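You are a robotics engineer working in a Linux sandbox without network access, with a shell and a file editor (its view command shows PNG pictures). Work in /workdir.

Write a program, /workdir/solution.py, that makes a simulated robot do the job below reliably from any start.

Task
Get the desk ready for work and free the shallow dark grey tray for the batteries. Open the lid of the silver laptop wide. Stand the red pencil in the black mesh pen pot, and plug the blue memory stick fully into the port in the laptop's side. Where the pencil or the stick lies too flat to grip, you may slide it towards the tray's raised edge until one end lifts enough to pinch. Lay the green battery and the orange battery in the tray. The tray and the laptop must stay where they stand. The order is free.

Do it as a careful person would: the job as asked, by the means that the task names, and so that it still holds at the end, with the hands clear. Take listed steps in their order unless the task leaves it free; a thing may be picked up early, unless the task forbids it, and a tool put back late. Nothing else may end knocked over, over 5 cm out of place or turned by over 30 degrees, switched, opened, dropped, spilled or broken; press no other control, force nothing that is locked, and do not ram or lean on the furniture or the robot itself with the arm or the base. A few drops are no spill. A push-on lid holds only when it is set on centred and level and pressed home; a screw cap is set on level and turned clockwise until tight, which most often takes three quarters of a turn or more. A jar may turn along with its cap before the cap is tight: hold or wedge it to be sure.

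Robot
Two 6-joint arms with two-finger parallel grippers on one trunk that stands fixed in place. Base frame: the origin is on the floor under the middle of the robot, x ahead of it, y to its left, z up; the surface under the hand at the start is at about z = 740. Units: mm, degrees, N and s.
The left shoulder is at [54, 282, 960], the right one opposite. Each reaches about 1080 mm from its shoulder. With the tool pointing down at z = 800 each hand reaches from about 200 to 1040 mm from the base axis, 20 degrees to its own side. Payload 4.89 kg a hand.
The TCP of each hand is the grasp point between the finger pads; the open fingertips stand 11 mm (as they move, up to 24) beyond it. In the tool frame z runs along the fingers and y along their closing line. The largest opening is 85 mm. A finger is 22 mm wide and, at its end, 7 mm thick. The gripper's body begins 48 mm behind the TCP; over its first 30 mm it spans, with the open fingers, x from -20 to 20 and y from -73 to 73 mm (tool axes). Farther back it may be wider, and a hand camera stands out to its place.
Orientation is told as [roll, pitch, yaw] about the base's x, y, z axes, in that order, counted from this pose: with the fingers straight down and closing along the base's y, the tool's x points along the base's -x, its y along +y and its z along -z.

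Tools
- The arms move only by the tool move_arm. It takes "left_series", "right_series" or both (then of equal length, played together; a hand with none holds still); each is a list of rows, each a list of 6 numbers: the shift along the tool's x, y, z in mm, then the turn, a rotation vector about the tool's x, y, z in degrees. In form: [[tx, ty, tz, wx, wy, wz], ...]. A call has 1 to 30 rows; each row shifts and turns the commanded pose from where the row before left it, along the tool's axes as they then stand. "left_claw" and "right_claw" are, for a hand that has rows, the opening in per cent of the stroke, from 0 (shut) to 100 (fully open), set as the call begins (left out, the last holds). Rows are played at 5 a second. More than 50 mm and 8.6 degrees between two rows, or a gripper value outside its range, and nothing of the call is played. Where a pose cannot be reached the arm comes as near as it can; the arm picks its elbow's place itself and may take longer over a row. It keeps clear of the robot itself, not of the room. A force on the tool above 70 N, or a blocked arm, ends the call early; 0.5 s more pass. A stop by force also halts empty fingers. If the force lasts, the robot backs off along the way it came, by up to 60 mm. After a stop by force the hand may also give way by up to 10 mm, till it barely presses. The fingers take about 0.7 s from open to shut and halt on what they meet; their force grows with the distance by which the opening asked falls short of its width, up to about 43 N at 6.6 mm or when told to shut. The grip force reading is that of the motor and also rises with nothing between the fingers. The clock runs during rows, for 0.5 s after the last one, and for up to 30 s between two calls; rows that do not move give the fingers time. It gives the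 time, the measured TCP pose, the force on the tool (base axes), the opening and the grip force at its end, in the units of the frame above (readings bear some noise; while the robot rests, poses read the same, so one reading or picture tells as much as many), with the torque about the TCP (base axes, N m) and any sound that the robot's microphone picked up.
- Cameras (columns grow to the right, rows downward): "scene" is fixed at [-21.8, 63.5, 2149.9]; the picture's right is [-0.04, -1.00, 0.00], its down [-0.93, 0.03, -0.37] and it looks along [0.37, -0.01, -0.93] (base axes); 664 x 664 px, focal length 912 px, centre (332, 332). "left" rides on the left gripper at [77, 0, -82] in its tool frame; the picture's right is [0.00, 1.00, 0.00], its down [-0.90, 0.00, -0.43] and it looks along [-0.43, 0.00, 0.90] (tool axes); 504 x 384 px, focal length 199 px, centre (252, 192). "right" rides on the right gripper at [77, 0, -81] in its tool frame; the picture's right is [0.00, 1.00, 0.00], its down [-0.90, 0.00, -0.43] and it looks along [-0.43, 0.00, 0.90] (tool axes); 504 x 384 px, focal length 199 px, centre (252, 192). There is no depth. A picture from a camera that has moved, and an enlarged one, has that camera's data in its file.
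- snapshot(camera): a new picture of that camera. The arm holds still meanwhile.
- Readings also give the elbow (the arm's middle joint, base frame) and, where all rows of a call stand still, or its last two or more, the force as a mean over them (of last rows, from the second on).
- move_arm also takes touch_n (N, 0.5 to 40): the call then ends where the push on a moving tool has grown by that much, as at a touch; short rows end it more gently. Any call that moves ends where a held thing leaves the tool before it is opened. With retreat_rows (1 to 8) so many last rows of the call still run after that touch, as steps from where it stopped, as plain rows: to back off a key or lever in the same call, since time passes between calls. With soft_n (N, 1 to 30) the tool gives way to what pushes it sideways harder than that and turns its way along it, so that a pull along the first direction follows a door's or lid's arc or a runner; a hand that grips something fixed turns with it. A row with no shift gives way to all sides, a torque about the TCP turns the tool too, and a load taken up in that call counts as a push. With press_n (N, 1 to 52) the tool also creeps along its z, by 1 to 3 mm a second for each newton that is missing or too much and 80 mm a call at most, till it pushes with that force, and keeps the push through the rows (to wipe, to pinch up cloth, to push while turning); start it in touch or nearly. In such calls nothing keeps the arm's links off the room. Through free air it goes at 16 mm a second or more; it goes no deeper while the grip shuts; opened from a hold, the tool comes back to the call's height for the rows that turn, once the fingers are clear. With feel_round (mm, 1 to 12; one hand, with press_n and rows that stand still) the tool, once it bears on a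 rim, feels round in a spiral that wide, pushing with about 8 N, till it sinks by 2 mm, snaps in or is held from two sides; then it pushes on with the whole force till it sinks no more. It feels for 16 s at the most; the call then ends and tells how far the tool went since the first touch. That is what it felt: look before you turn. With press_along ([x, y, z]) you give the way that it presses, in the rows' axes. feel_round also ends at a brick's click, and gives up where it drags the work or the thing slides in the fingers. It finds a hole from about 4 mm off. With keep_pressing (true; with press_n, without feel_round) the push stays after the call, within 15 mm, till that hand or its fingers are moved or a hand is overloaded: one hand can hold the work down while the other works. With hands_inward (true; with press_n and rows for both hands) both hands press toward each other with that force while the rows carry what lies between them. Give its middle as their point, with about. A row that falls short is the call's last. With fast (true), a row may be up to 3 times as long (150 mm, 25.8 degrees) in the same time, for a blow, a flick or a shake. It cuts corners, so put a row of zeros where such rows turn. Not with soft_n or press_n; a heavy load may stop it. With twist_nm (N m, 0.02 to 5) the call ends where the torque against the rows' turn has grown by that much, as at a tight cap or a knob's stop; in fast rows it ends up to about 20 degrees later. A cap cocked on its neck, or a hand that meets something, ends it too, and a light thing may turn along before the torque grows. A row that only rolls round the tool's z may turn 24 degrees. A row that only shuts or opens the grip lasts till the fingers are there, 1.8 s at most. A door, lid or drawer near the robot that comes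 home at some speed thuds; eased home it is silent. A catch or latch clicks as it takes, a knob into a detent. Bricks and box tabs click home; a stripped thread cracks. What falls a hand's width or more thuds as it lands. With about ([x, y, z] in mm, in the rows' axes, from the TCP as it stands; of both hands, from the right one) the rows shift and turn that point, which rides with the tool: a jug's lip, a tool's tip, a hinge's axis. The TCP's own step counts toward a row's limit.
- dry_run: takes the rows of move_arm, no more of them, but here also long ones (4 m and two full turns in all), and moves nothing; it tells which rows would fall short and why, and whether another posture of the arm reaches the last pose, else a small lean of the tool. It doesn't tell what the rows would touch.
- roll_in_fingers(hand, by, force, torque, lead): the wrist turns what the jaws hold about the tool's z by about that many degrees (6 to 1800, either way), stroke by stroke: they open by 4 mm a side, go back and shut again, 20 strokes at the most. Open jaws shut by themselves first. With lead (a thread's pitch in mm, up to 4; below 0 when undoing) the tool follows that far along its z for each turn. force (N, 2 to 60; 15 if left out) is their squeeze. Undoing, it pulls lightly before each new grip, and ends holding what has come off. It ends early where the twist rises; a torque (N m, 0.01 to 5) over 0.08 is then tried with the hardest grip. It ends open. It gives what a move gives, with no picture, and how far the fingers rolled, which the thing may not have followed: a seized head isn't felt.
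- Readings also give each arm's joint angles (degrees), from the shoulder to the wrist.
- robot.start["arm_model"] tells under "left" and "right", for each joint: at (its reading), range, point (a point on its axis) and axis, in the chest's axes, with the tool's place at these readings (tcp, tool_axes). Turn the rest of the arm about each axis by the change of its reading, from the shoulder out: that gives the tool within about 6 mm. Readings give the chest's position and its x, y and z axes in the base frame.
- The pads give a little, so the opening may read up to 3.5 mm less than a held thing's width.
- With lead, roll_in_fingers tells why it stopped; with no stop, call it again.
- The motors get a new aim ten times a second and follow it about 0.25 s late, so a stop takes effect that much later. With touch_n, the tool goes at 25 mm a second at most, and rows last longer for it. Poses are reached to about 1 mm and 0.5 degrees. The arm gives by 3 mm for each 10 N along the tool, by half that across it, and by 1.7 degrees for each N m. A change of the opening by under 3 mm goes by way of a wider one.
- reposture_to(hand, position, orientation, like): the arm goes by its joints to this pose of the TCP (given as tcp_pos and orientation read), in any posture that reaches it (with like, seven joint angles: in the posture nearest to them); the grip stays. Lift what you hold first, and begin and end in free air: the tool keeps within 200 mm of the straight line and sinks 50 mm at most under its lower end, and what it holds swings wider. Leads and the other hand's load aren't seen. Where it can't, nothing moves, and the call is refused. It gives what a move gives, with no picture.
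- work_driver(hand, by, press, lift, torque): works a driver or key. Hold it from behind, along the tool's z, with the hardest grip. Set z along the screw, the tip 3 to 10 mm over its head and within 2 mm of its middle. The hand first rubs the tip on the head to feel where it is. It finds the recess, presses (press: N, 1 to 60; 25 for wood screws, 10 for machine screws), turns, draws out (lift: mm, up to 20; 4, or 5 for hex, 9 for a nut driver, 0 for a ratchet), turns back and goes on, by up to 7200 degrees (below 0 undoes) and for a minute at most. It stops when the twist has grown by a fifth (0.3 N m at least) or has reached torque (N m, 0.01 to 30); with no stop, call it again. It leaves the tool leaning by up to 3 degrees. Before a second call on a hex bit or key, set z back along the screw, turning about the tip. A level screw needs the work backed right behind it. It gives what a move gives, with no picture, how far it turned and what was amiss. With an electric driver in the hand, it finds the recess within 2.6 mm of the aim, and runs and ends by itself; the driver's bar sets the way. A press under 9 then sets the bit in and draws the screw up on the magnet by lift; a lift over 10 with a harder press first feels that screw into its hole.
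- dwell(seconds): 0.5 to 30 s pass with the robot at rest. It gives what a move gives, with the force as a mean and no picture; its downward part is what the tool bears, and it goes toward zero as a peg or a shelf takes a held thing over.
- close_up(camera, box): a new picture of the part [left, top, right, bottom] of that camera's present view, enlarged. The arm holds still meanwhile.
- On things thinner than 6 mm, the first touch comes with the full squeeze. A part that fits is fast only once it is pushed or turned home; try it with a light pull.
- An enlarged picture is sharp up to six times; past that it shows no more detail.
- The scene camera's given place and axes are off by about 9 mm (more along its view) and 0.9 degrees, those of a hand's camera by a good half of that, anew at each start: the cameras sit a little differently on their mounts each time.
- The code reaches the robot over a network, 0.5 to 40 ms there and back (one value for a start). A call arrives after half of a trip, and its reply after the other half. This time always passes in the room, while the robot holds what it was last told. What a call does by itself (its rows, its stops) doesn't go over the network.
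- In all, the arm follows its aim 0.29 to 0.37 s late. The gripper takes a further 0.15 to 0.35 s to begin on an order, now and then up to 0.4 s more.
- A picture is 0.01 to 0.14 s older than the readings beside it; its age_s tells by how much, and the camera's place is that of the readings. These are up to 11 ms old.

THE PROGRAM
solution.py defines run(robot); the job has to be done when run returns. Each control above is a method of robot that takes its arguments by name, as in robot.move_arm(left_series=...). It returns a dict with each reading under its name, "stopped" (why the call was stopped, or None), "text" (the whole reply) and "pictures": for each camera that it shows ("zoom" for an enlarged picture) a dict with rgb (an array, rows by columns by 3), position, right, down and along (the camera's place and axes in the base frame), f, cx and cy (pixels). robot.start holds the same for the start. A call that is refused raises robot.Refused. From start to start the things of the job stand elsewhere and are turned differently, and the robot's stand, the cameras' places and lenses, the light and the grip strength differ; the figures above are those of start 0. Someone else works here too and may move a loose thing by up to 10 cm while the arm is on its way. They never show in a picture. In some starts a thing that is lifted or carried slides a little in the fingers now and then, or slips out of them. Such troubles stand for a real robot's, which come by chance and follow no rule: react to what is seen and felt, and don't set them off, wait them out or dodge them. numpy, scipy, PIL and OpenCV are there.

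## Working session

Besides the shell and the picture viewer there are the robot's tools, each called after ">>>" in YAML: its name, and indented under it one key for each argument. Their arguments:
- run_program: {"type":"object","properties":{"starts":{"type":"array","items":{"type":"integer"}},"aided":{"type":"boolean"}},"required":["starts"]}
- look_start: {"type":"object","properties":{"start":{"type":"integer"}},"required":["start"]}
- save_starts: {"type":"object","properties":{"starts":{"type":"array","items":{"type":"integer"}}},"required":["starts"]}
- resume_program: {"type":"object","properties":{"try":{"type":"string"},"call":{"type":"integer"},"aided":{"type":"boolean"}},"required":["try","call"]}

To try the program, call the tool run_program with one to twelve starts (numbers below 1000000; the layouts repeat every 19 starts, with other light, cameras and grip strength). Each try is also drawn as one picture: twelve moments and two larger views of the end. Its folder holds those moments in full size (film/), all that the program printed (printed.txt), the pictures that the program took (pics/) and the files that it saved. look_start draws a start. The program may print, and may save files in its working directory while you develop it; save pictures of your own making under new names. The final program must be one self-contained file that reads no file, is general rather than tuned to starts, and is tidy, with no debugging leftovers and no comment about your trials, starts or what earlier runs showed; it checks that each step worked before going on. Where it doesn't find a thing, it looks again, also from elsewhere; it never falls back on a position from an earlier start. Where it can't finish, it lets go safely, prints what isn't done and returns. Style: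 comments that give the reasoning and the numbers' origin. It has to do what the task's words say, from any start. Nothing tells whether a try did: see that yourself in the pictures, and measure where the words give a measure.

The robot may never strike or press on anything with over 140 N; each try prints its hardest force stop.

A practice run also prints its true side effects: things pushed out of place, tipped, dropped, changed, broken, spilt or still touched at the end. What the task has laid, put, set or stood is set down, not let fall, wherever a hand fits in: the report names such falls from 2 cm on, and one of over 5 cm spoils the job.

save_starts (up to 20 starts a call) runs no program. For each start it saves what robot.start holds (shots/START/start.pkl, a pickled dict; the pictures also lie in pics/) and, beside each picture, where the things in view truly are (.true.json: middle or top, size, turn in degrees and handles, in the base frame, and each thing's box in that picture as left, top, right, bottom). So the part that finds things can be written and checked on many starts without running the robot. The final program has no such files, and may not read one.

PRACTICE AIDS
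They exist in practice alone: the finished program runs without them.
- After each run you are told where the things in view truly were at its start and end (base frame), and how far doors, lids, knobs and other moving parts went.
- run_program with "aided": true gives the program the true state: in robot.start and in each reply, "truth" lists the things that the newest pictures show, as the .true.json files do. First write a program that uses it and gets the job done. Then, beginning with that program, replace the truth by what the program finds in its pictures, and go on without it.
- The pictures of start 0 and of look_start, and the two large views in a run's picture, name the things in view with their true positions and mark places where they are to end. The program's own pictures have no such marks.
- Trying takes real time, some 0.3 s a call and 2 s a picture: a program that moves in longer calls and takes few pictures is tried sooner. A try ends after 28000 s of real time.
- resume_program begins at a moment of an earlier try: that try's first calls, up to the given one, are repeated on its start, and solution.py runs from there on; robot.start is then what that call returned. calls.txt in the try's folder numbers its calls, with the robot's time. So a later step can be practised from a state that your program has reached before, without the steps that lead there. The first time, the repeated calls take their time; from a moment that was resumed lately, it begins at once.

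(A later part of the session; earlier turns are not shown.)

View /workdir/pics/m0.png

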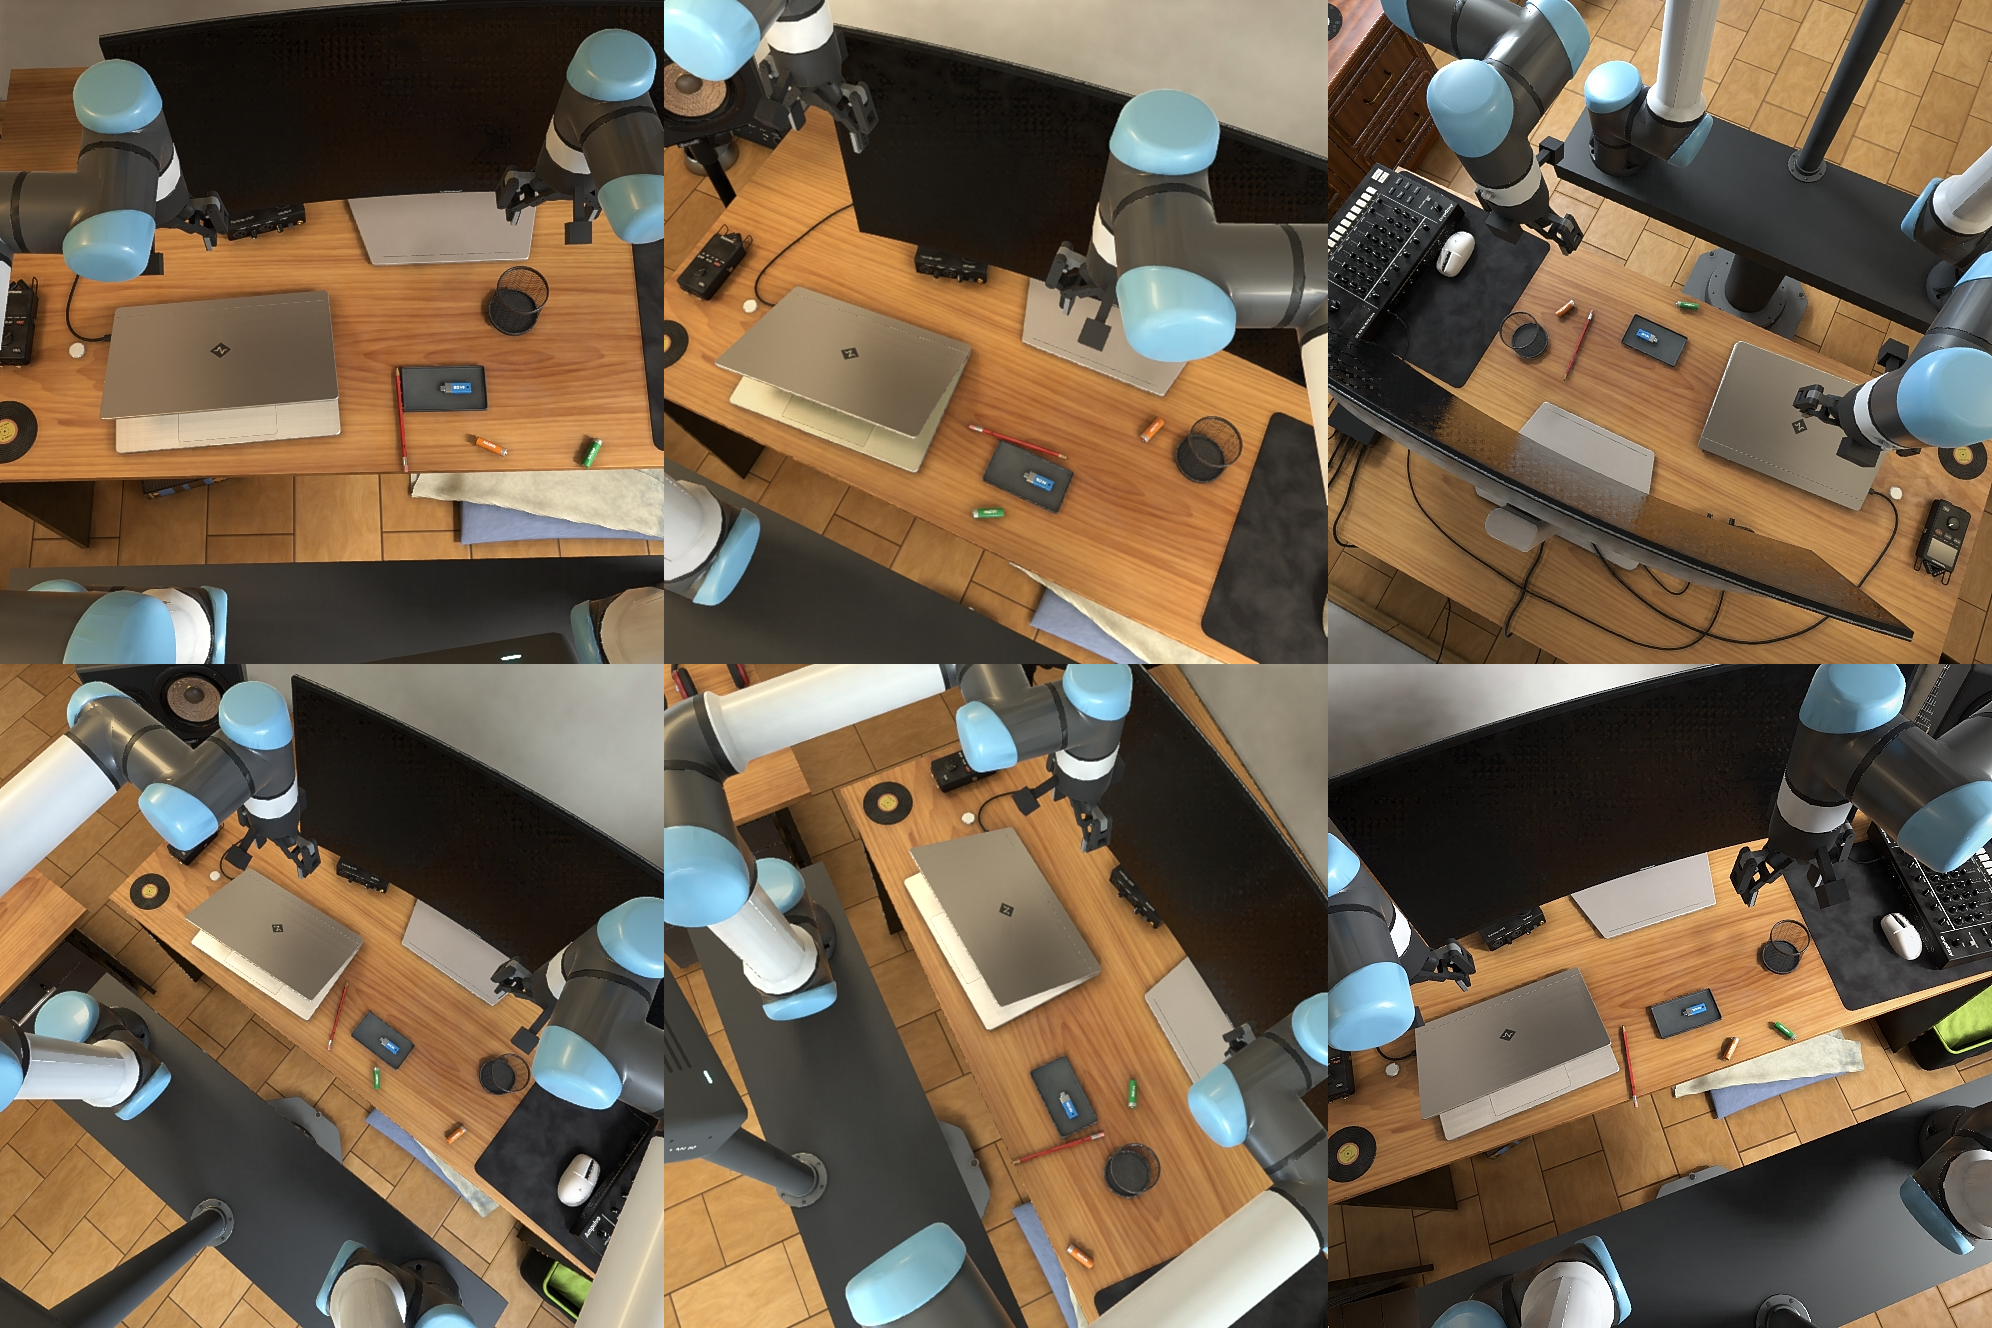

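View /workdir/pics/m6.png

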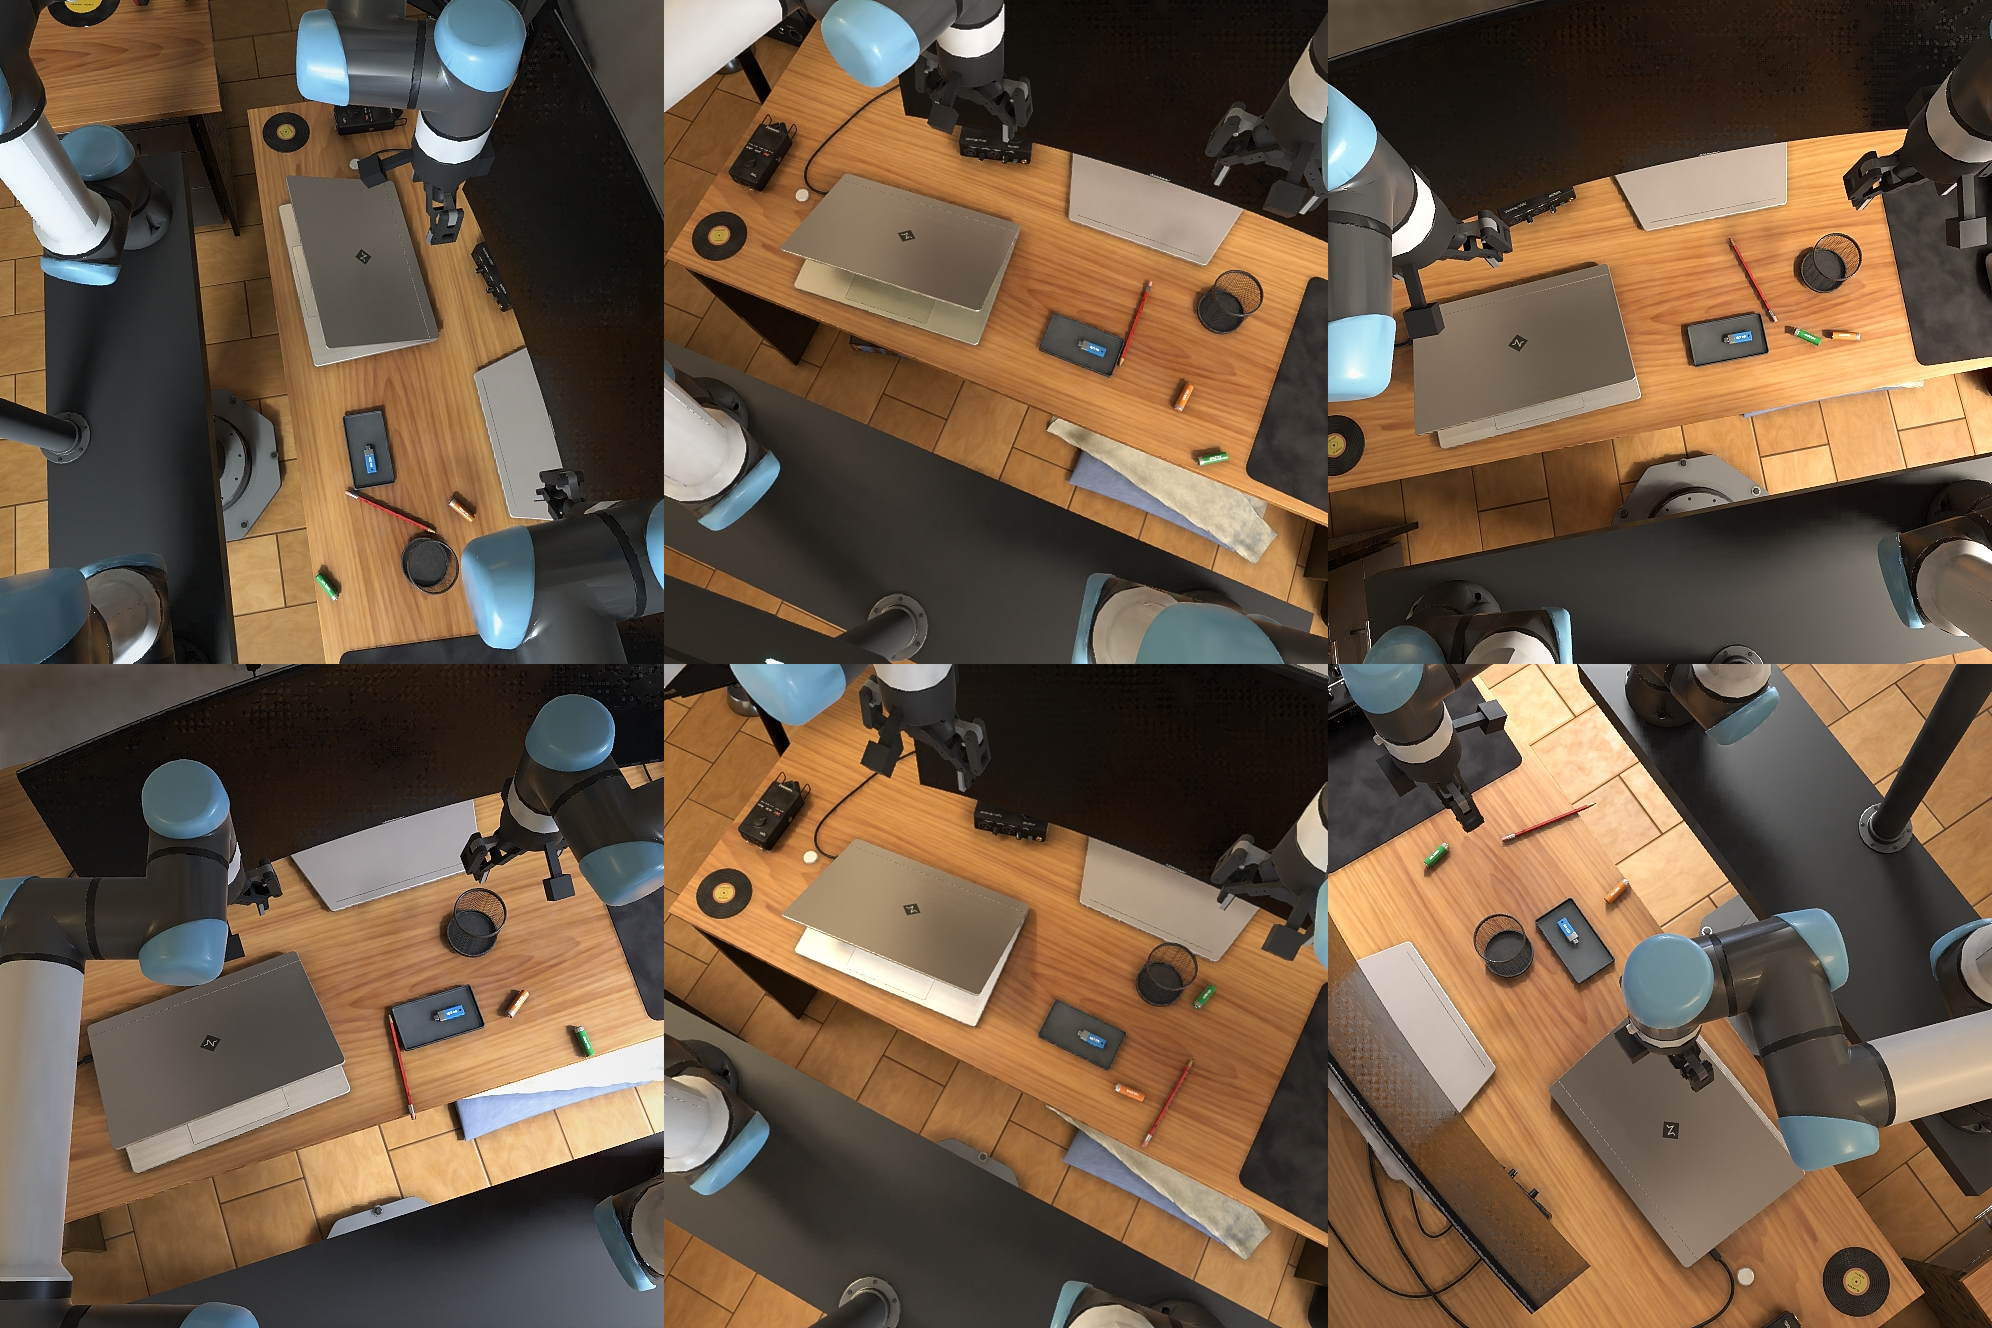

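View /workdir/pics/m12.png

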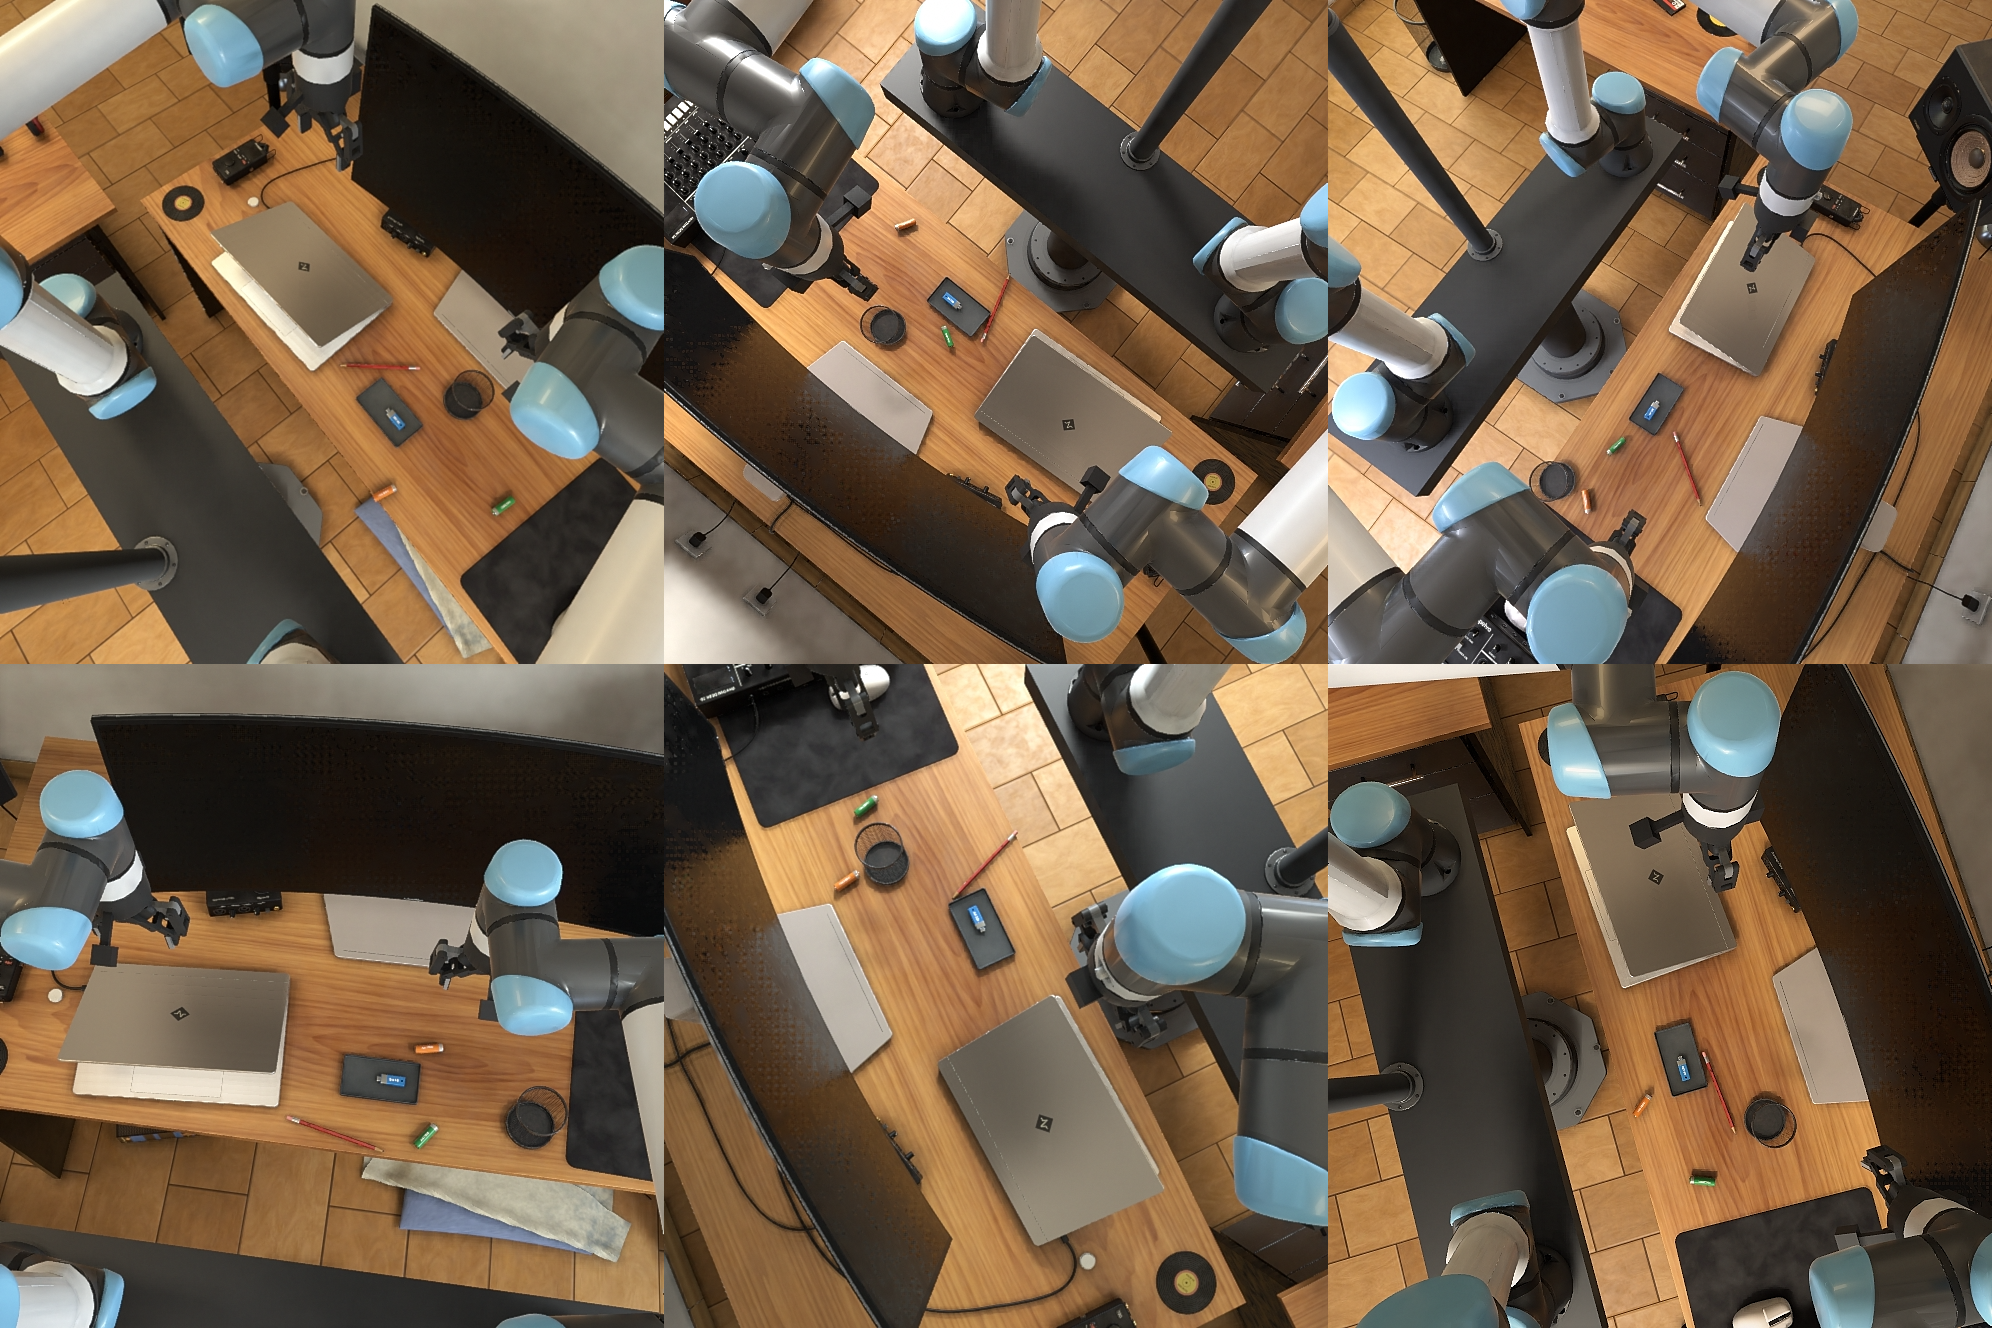

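```bash
cd /workdir; mkdir -p dev; cat > dev/base0.py <<'E'
import numpy as np, time
from scipy.spatial.transform import Rotation as Rot
R0=np.diag([-1.,1,-1])
def ori(roll=0,pitch=0,yaw=0):
    return Rot.from_euler('xyz',[roll,pitch,yaw],degrees=True).as_matrix()@R0
class Arm:
    def __init__(s,robot,h):
        s.r=robot;s.h=h;s.take(robot.start);s.cp,s.cR=s.p.copy(),s.R.copy()
    def take(s,rep):
        s.rep=rep
        s.p=np.array(rep[s.h+'_tcp_pos'],float);s.R=ori(*rep[s.h+'_orientation'])
    def rows(s,way,step=45,turn=8):
        p,R=s.cp,s.cR;rows=[]
        for q,Q in way:
            q=np.array(q,float);Q=R if Q is None else Q
            w=Rot.from_matrix(R.T@Q).as_rotvec()
            n=max(1,int(np.ceil(max(np.linalg.norm(q-p)/step,np.degrees(np.linalg.norm(w))/turn))))
            d=(q-p)/n
            for i in range(n):
                rows.append(list(R.T@d)+list(np.degrees(w/n)));R=R@Rot.from_rotvec(w/n).as_matrix()
            p=q
        return [[float(v) for v in r] for r in rows],p,R
    def go(s,*way,claw=None,step=45,turn=8,**kw):
        rows,p,R=s.rows(way,step,turn)
        for i in range(0,len(rows),30):
            a={s.h+'_series':rows[i:i+30]}
            if claw is not None:a[s.h+'_claw']=claw
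            rep=s.r.move_arm(**a,**kw);s.take(rep)
            if rep['stopped']:break
        if rep['stopped']: s.cp,s.cR=s.p.copy(),s.R.copy()
        else: s.cp,s.cR=p,R
        print(s.h,'want',np.round(p,1),'got',s.p,rep[s.h+'_orientation'],'F',rep[s.h+'_wrist_force'],'w',rep[s.h+'_grip_width'],rep['stopped'],list(rep['pictures']),'t',rep['time'])
        return rep
E
cat dev/base0.py > solution.py; cat >> solution.py <<'E'
def run(robot):
    A=Arm(robot,'right');L=Arm(robot,'left')
    rep=A.go(([440,-121,900],ori(0,0,90)))
    print(rep['text']);print(rep.keys())
    robot.snapshot(camera='right')
    rep=A.go(([440,-121,800],ori(0,0,90)))
    robot.snapshot(camera='right')
    z=robot.close_up(camera='right',box=[190,100,316,226]);print(z['text'],{k:(v if k!='rgb' else v.shape) for k,v in z['pictures']['zoom'].items()})
    rep=A.go(([480,0,820],ori(0,0,94)))
    rep=A.go(([480,20,820],ori(30,0,0)@R0@ori(0,0,94)))
    robot.snapshot(camera='right')
    z=robot.close_up(camera='right',box=[0,0,504,384]);print(z['text'],{k:(v if k!='rgb' else v.shape) for k,v in z['pictures']['zoom'].items()})
    z=robot.close_up(camera='right',box=[126,96,378,288]);print(z['text'],{k:(v if k!='rgb' else v.shape) for k,v in z['pictures']['zoom'].items()})
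    z=robot.close_up(camera='scene',box=[300,250,560,480]);print(z['text'],{k:(v if k!='rgb' else v.shape) for k,v in z['pictures']['zoom'].items()})
    print(robot.dry_run(right_series=[[0,0,-100,0,0,0],[0,0,0,0,0,180]]))
E
```

```text
(no output)
```

>>> run_program:
  starts: [0]

```text
start 0: the program ran to its end; ended at 8 s after 12 calls; force stops 0; side effects: none; picture: runs/002_start0/film.png
truly, at the start (base frame, mm): laptop lid middle [490.0, 255.0, 805.0], turned to 24.4 degrees (shut 0.0, open 130.0); pencil middle [391.0, -28.0, 744.0], turned 2.0 degrees; pen pot middle [571.0, -223.0, 789.0], turned 98.0 degrees; memory stick middle [440.0, -121.0, 747.0], turned 90.0 degrees; laptop middle [478.0, 254.0, 746.0], turned 8.0 degrees; rechargeable battery middle [329.0, -323.0, 747.0], turned -123.0 degrees; battery tray top [440.0, -100.0, 744.0], turned -90.0 degrees; rechargeable battery middle [342.0, -167.0, 747.0], turned 154.0 degrees; curved monitor middle [765.0, -121.0, 1043.0], turned to 0.0 degrees (shut -3.0, open 14.0); monitor stand middle [783.0, -118.0, 925.0], turned -89.0 degrees; laptop trackpad middle [412.0, 250.0, 751.0], slid to -0.0 (shut 0.0, open 1.0); battery tray middle [440.0, -100.0, 744.0], turned -90.0 degrees
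truly, at the end (base frame, mm): laptop lid middle [490.0, 255.0, 805.0], turned to 24.4 degrees (shut 0.0, open 130.0); pencil middle [391.0, -28.0, 744.0], turned 2.0 degrees; pen pot middle [571.0, -223.0, 789.0], turned 98.0 degrees; memory stick middle [440.0, -121.0, 747.0], turned 90.0 degrees; laptop middle [478.0, 254.0, 746.0], turned 8.0 degrees; battery tray top [440.0, -100.0, 744.0], turned -90.0 degrees; rechargeable battery middle [342.0, -167.0, 747.0], turned 154.0 degrees; laptop enter key middle [525.0, 137.0, 751.0], slid to -0.0 (shut 0.0, open 1.0); battery tray middle [440.0, -100.0, 744.0], turned -90.0 degrees; laptop power key middle [581.0, 131.0, 751.0], slid to -0.0 (shut 0.0, open 1.0); laptop space bar middle [480.0, 254.0, 751.0], slid to -0.0 (shut 0.0, open 1.0); laptop trackpad middle [412.0, 250.0, 751.0], slid to -0.0 (shut 0.0, open 1.0); phantom power switch middle [741.0, 147.0, 754.0], slid to -0.0 (shut 0.0, open 12.0); interface line knob middle [733.0, 166.0, 760.0], turned to 100.0 degrees (shut 0.0, open 270.0); interface gain knob middle [721.0, 210.0, 760.0], turned to 0.0 degrees (shut 0.0, open 270.0); interface output knob middle [775.0, 162.0, 791.0], turned to 170.0 degrees (shut 0.0, open 270.0)
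truly, parts that move: laptop lid turns from 0 (shut) to 130 (open) degrees: 24.4 at the start, 24.4 to 24.4 on the way, 24.4 at the end; curved monitor turns from -3 (shut) to 14 (open) degrees: 0 at the start, 0 to 0 on the way, 0 at the end; laptop trackpad slides from 0 (shut) to 1 (open) mm: -0 at the start, -0 to -0 on the way, -0 at the end; interface line knob turns from 0 (shut) to 270 (open) degrees: 100 at the start, 100 to 100 on the way, 100 at the end; laptop enter key slides from 0 (shut) to 1 (open) mm: -0 at the start, -0 to -0 on the way, -0 at the end; interface gain knob turns from 0 (shut) to 270 (open) degrees: 0 at the start, 0 to 0 on the way, 0 at the end; interface output knob turns from 0 (shut) to 270 (open) degrees: 170 at the start, 170 to 170 on the way, 170 at the end; laptop power key slides from 0 (shut) to 1 (open) mm: -0 at the start, -0 to -0 on the way, -0 at the end
ientation: [0.1, 0.1, 90.0]
right_wrist_force: [0.5, 0.3, -0.1]
right_wrist_torque: [0.0, 0.02, -0.03]
right_grip_width: 85.4
right_finger_force: 0.0
right_joint angles: [22.1, 7.3, 0.0, 120.2, 127.4, 90.1, -68.0]
right_elbow: [108.9, -393.3, 1382.6]
right joints allow a turn about the tool's z of: [240.0, -100.0]
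chest position: [-0.2, -0.1, 959.8]
chest axes: [[1.0, 0.0, 0.0001], [0.0, 1.0, 0.0], [-0.0001, 0.0, 1.0]]
dict_keys(['stopped', 'text', 'time', 'left_tcp_pos', 'left_orientation', 'left_wrist_force', 'left_wrist_torque', 'left_grip_width', 'left_finger_force', 'left_joint angles', 'left_elbow', 'right_tcp_pos', 'right_orientation', 'right_wrist_force', 'right_wrist_torque', 'right_grip_width', 'right_finger_force', 'right_joint angles', 'right_elbow', "right joints allow a turn about the tool's z of", 'chest position', 'chest axes', 'pictures'])
right want [ 440. -121.  800.] got [ 439.7 -121.9  800.1] [0.1, 0.1, 89.9] F [-0.2, 0.6, 0.5] w 85.4 None [] t 4.6
3.05 times; it has an f, cx and cy of its own {'position': array([ 440.1, -197.3,  882.8]), 'right': array([-1.    ,  0.0022,  0.0024]), 'down': array([0.003 , 0.9037, 0.4283]), 'along': array([-0.0012,  0.4283, -0.9037]), 'f': 606.9, 'cx': 249.0, 'cy': 280.4, 'age_s': 0.024, 'rgb': (384, 504, 3)}
right want [480.   0. 820.] got [480.8   0.  821.2] [0.2, 0.0, 93.9] F [0.4, 0.2, 0.7] w 85.4 None [] t 5.9
right want [480.  20. 820.] got [479.9  20.1 821.3] [-2.4, -29.8, 94.5] F [0.1, -0.3, -0.2] w 85.4 None [] t 7.4
1.00 times; it has an f, cx and cy of its own {'position': array([485.1, -86. , 854.6]), 'right': array([-0.9977, -0.0571, -0.0362]), 'down': array([-0.0621,  0.5664,  0.8218]), 'along': array([-0.0264,  0.8221, -0.5687]), 'f': 199.1, 'cx': 252.0, 'cy': 192.0, 'age_s': 0.029, 'rgb': (384, 504, 3)}
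2.00 times; it has an f, cx and cy of its own {'position': array([485.1, -85.9, 854.5]), 'right': array([-0.9977, -0.0571, -0.0361]), 'down': array([-0.0621,  0.5663,  0.8219]), 'along': array([-0.0265,  0.8222, -0.5685]), 'f': 398.3, 'cx': 252.0, 'cy': 192.0, 'age_s': 0.025, 'rgb': (384, 504, 3)}
2.55 times; it has an f, cx and cy of its own {'position': array([ -21.8,   63.5, 2149.9]), 'right': array([-0.0356, -0.9994,  0.    ]), 'down': array([-0.927 ,  0.033 , -0.3736]), 'along': array([ 0.3733, -0.0133, -0.9276]), 'f': 2329.5, 'cx': 81.7, 'cy': 247.7, 'age_s': 0.041, 'rgb': (664, 664, 3)}
{'stopped': None, 'text': 'every row is in reach', 'every row is in reach': '', 'pictures': {}}
```

```bash
cd /workdir; ls runs/002_start0 runs/002_start0/pics; cat runs/002_start0/calls.txt | cut -c1-200; cat > dev/mont.py <<'E'
import sys
from PIL import Image, ImageDraw
out=sys.argv[1];cols=int(sys.argv[2]);fs=sys.argv[3:]
ims=[Image.open(f).convert('RGB') for f in fs]
w,h=ims[0].size
M=Image.new('RGB',(w*cols,h*((len(ims)+cols-1)//cols)))
for i,im in enumerate(ims):
    im=im.copy();im.thumbnail((w,h));ImageDraw.Draw(im).text((3,3),fs[i].split('/')[-1][:-4],fill=(255,255,0))
    M.paste(im,((i%cols)*w,(i//cols)*h))
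M.save(out)
E
python3 dev/mont.py pics/a.png 3 $(ls runs/002_start0/pics/*.png | tail -7 | head -6)
```

```text
runs/002_start0:
calls.txt
film
film.png
pics
printed.txt
solution.py

runs/002_start0/pics:
000_left.json
000_left.png
000_right.json
000_right.png
000_scene.json
000_scene.png
002_right.json
002_right.png
004_right.json
004_right.png
005_zoom.json
005_zoom.png
009_right.json
009_right.png
010_zoom.json
010_zoom.png
011_zoom.json
011_zoom.png
012_zoom.json
012_zoom.png
1 3.2 s move_arm
2 3.3 s snapshot
3 4.6 s move_arm
4 4.6 s snapshot
5 4.6 s close_up
6 5.9 s move_arm
7 7.4 s move_arm
8 7.4 s snapshot
9 7.5 s close_up
10 7.5 s close_up
11 7.5 s close_up
12 7.6 s dry_run
```

View /workdir/pics/a.png

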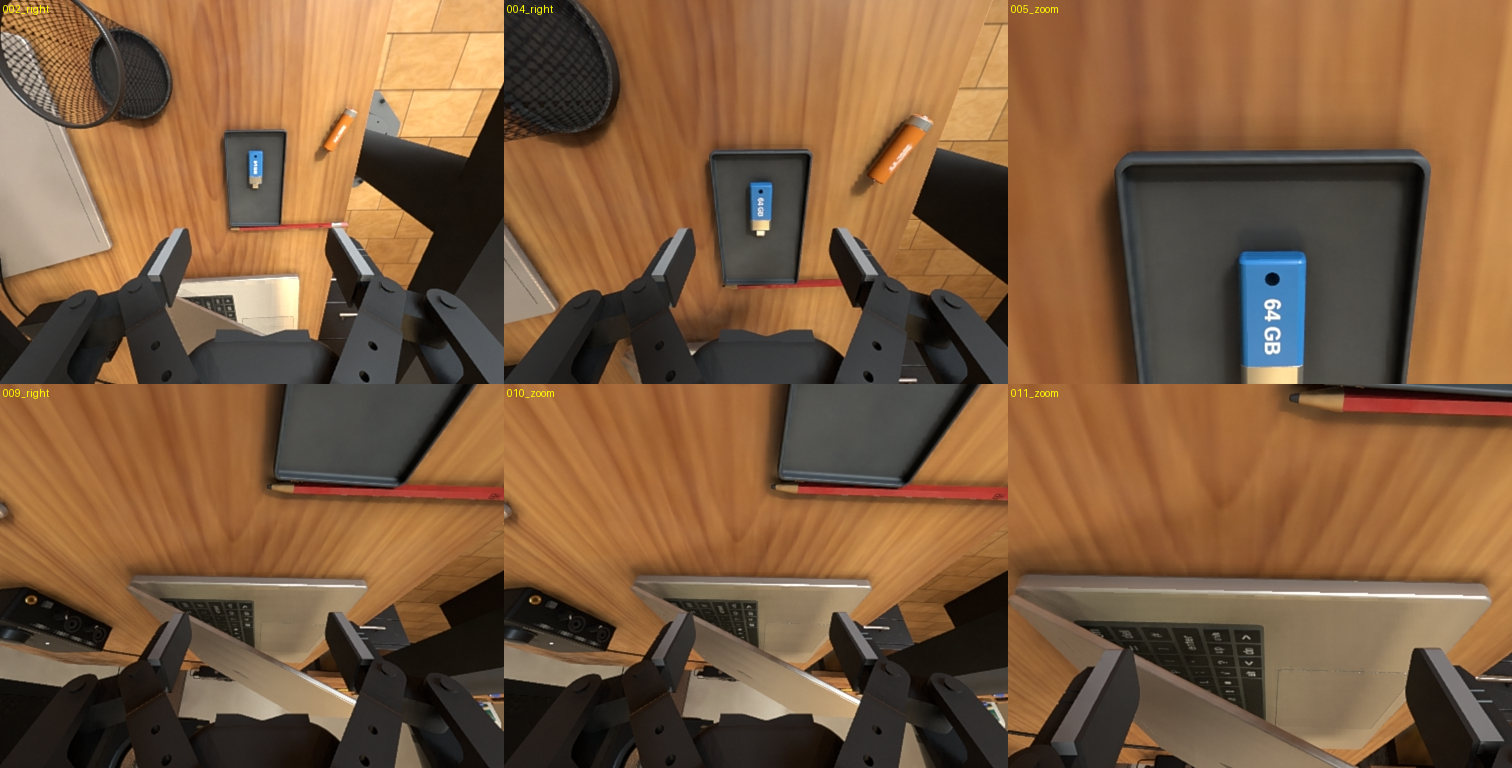

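```bash
cd /workdir; cat dev/base0.py > solution.py; cat >> solution.py <<'E'
def zoom(robot,A,pt,k):
    c=robot.snapshot(camera=A.h)['pictures'][A.h]
    d=np.array(pt)-c['position'];z=d@c['along']
    u=c['cx']+c['f']*(d@c['right'])/z;v=c['cy']+c['f']*(d@c['down'])/z
    for kk in k: robot.close_up(camera=A.h,box=[u-252/kk,v-192/kk,u+252/kk,v+192/kk])
def run(robot):
    A=Arm(robot,'right');L=Arm(robot,'left')
    A.go(([440,-121,900],ori(0,0,90)),([440,-115,790],None))
    zoom(robot,A,[440,-108,747],[4])
    rep=A.go(([480,-20,820],ori(0,0,94)),([490,0,790],ori(40,0,0)@R0@ori(0,0,94)))
    zoom(robot,A,[490,76,746],[1.5])
    L.go(([470,500,1100],ori(0,0,-86)),([470,500,860],None),([470,510,830],ori(-35,0,0)@R0@ori(0,0,-86)))
    zoom(robot,L,[470,432,746],[2,4])
E
```

```text
(no output)
```

>>> run_program:
  starts: [0]

```text
start 0: the program ran to its end; ended at 11 s after 10 calls; force stops 0; side effects: none; picture: runs/003_start0/film.png
truly, at the start (base frame, mm): laptop lid middle [490.0, 255.0, 805.0], turned to 24.4 degrees (shut 0.0, open 130.0); pencil middle [391.0, -28.0, 744.0], turned 2.0 degrees; pen pot middle [571.0, -223.0, 789.0], turned 98.0 degrees; memory stick middle [440.0, -121.0, 747.0], turned 90.0 degrees; laptop middle [478.0, 254.0, 746.0], turned 8.0 degrees; rechargeable battery middle [329.0, -323.0, 747.0], turned -123.0 degrees; battery tray top [440.0, -100.0, 744.0], turned -90.0 degrees; rechargeable battery middle [342.0, -167.0, 747.0], turned 154.0 degrees; curved monitor middle [765.0, -121.0, 1043.0], turned to 0.0 degrees (shut -3.0, open 14.0); monitor stand middle [783.0, -118.0, 925.0], turned -89.0 degrees; laptop trackpad middle [412.0, 250.0, 751.0], slid to -0.0 (shut 0.0, open 1.0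); battery tray middle [440.0, -100.0, 744.0], turned -90.0 degrees
truly, at the end (base frame, mm): laptop lid middle [490.0, 255.0, 805.0], turned to 24.4 degrees (shut 0.0, open 130.0); pencil middle [391.0, -28.0, 744.0], turned 2.0 degrees; pen pot middle [571.0, -223.0, 789.0], turned 98.0 degrees; memory stick middle [440.0, -121.0, 747.0], turned 90.0 degrees; laptop middle [478.0, 254.0, 746.0], turned 8.0 degrees; rechargeable battery middle [329.0, -323.0, 747.0], turned -123.0 degrees; battery tray top [440.0, -100.0, 744.0], turned -90.0 degrees; rechargeable battery middle [342.0, -167.0, 747.0], turned 154.0 degrees; plastic token middle [522.0, 502.0, 742.0], turned -90.0 degrees; recorder erase button middle [512.0, 590.0, 773.0], slid to -0.0 (shut 0.0, open 2.0); battery tray middle [440.0, -100.0, 744.0], turned -90.0 degrees; laptop lead plug middle [541.0, 447.0, 746.0], turned 97.0 degrees; recorder level dial middle [532.0, 611.0, 775.0], turned to 180.0 degrees (shut 0.0, open 270.0); recorder record button middle [561.0, 590.0, 773.0], slid to -0.0 (shut 0.0, open 2.0); laptop enter key middle [525.0, 137.0, 751.0], slid to -0.0 (shut 0.0, open 1.0); audio recorder middle [573.0, 609.0, 757.0], turned -91.0 degrees
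truly, parts that move: laptop lid turns from 0 (shut) to 130 (open) degrees: 24.4 at the start, 24.4 to 24.4 on the way, 24.4 at the end; curved monitor turns from -3 (shut) to 14 (open) degrees: 0 at the start, 0 to 0 on the way, 0 at the end; laptop trackpad slides from 0 (shut) to 1 (open) mm: -0 at the start, -0 to -0 on the way, -0 at the end; interface line knob turns from 0 (shut) to 270 (open) degrees: 100 at the start, 100 to 100 on the way, 100 at the end; interface gain knob turns from 0 (shut) to 270 (open) degrees: 0 at the start, 0 to 0 on the way, 0 at the end; interface output knob turns from 0 (shut) to 270 (open) degrees: 170 at the start, 170 to 170 on the way, 170 at the end; laptop enter key slides from 0 (shut) to 1 (open) mm: -0 at the start, -0 to -0 on the way, -0 at the end; laptop space bar slides from 0 (shut) to 1 (open) mm: -0 at the start, -0 to -0 on the way, -0 at the end
right want [ 440. -115.  790.] got [ 439.3 -115.7  789.1] [0.1, -0.1, 89.9] F [0.6, 0.4, -0.1] w 85.4 None [] t 3.8
right want [490.   0. 790.] got [4.900e+02 6.000e-01 7.904e+02] [-3.6, -39.7, 95.5] F [0.6, 0.4, -0.1] w 85.4 None [] t 6.1
left want [470. 510. 830.] got [469.1 509.6 828.7] [-2.7, -35.0, -85.0] F [0.3, -0.8, -0.2] w 85.3 None [] t 11.3
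```

```bash
cd /workdir; d=$(ls -d runs/* | tail -1); python3 dev/mont.py pics/a.png 3 $(ls $d/pics/*.png | tail -6)
```

```text
(no output)
```

View /workdir/pics/a.png

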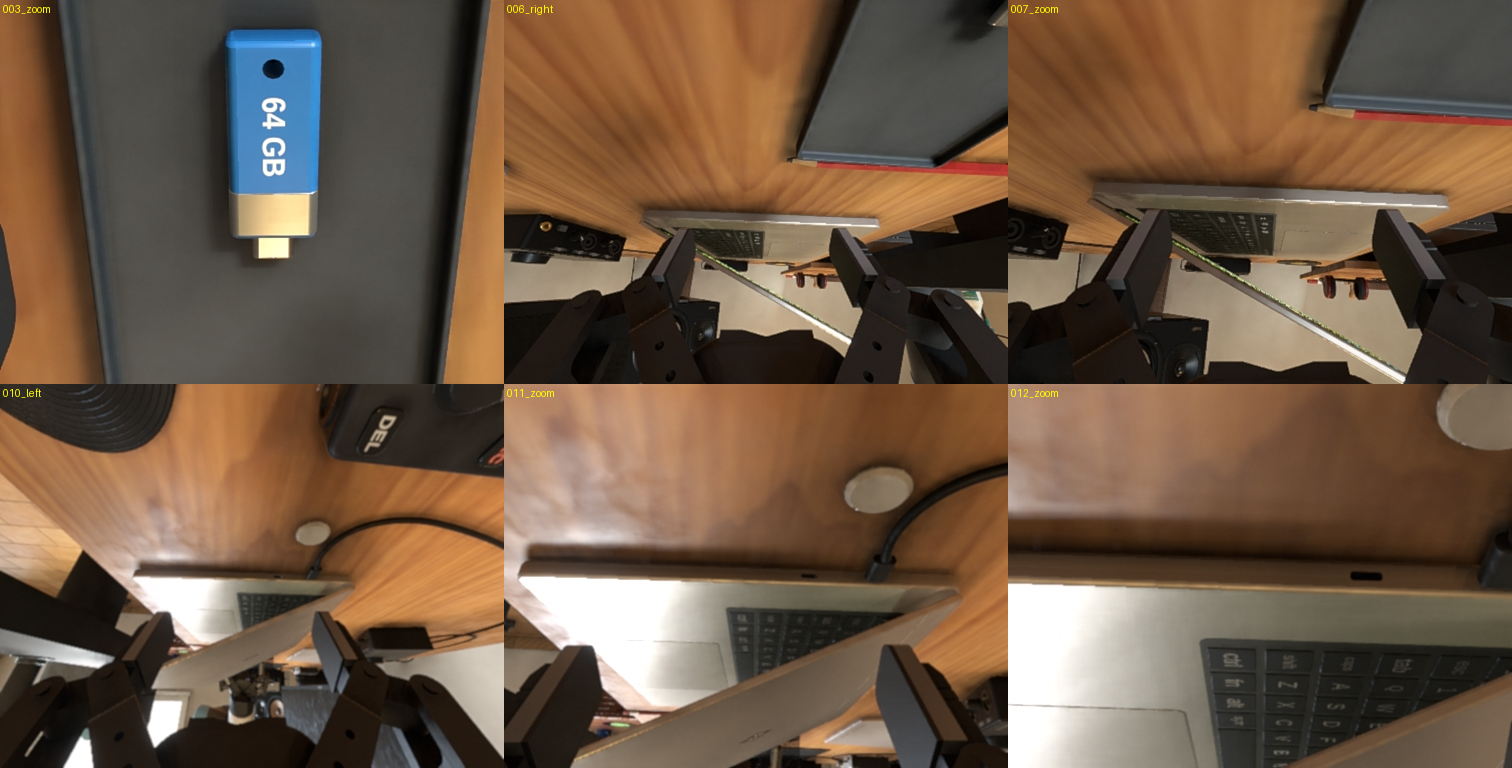

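```bash
cd /workdir; cat dev/base0.py > solution.py; cat >> solution.py <<'E'
import pickle
def run(robot):
    A=Arm(robot,'right');L=Arm(robot,'left');log=[]
    def shot(X,k=()):
        r=robot.snapshot(camera=X.h);c=r['pictures'][X.h]
        log.append(dict(h=X.h,cp=X.cp.copy(),cR=X.cR.copy(),rep={a:b for a,b in X.rep.items() if a!='pictures'},pic=c,snap={a:b for a,b in r.items() if a!='pictures'}))
    def look(X,tgt,dist,roll,pitch,yaw):
        R=ori(roll,pitch,yaw)
        cam=np.array(tgt)-dist*(R@np.array([-.15,0,.99]))
        X.go((cam-R@np.array([77,0,-82]),R),claw=100);shot(X)
    L.go(([400,400,1150],None))
    T=[430,-130,740]
    for d,r,p,y in [(450,0,0,0),(300,0,0,0),(300,0,0,80),(300,20,0,40),(300,0,15,-10),(300,0,0,-80),(300,-20,0,-40),(300,0,-20,0)]:
        look(A,T,d,r,p,y)
    for i in range(4):
        A.go((A.cp+[0,1,0],None));shot(A)
    for i in range(3):
        A.go((A.cp,None));shot(A)
    A.go(([400,-400,1150],ori()))
    L.go(([430,-60,1100],None))
    for d,r,p,y in [(450,0,0,0),(300,0,0,0),(300,0,0,80),(300,20,0,40),(300,0,15,-10),(300,0,0,-80),(300,-20,0,-40),(300,0,-20,0)]:
        look(L,T,d,r,p,y)
    pickle.dump(log,open('log.pkl','wb'))
E
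```

```text
(no output)
```

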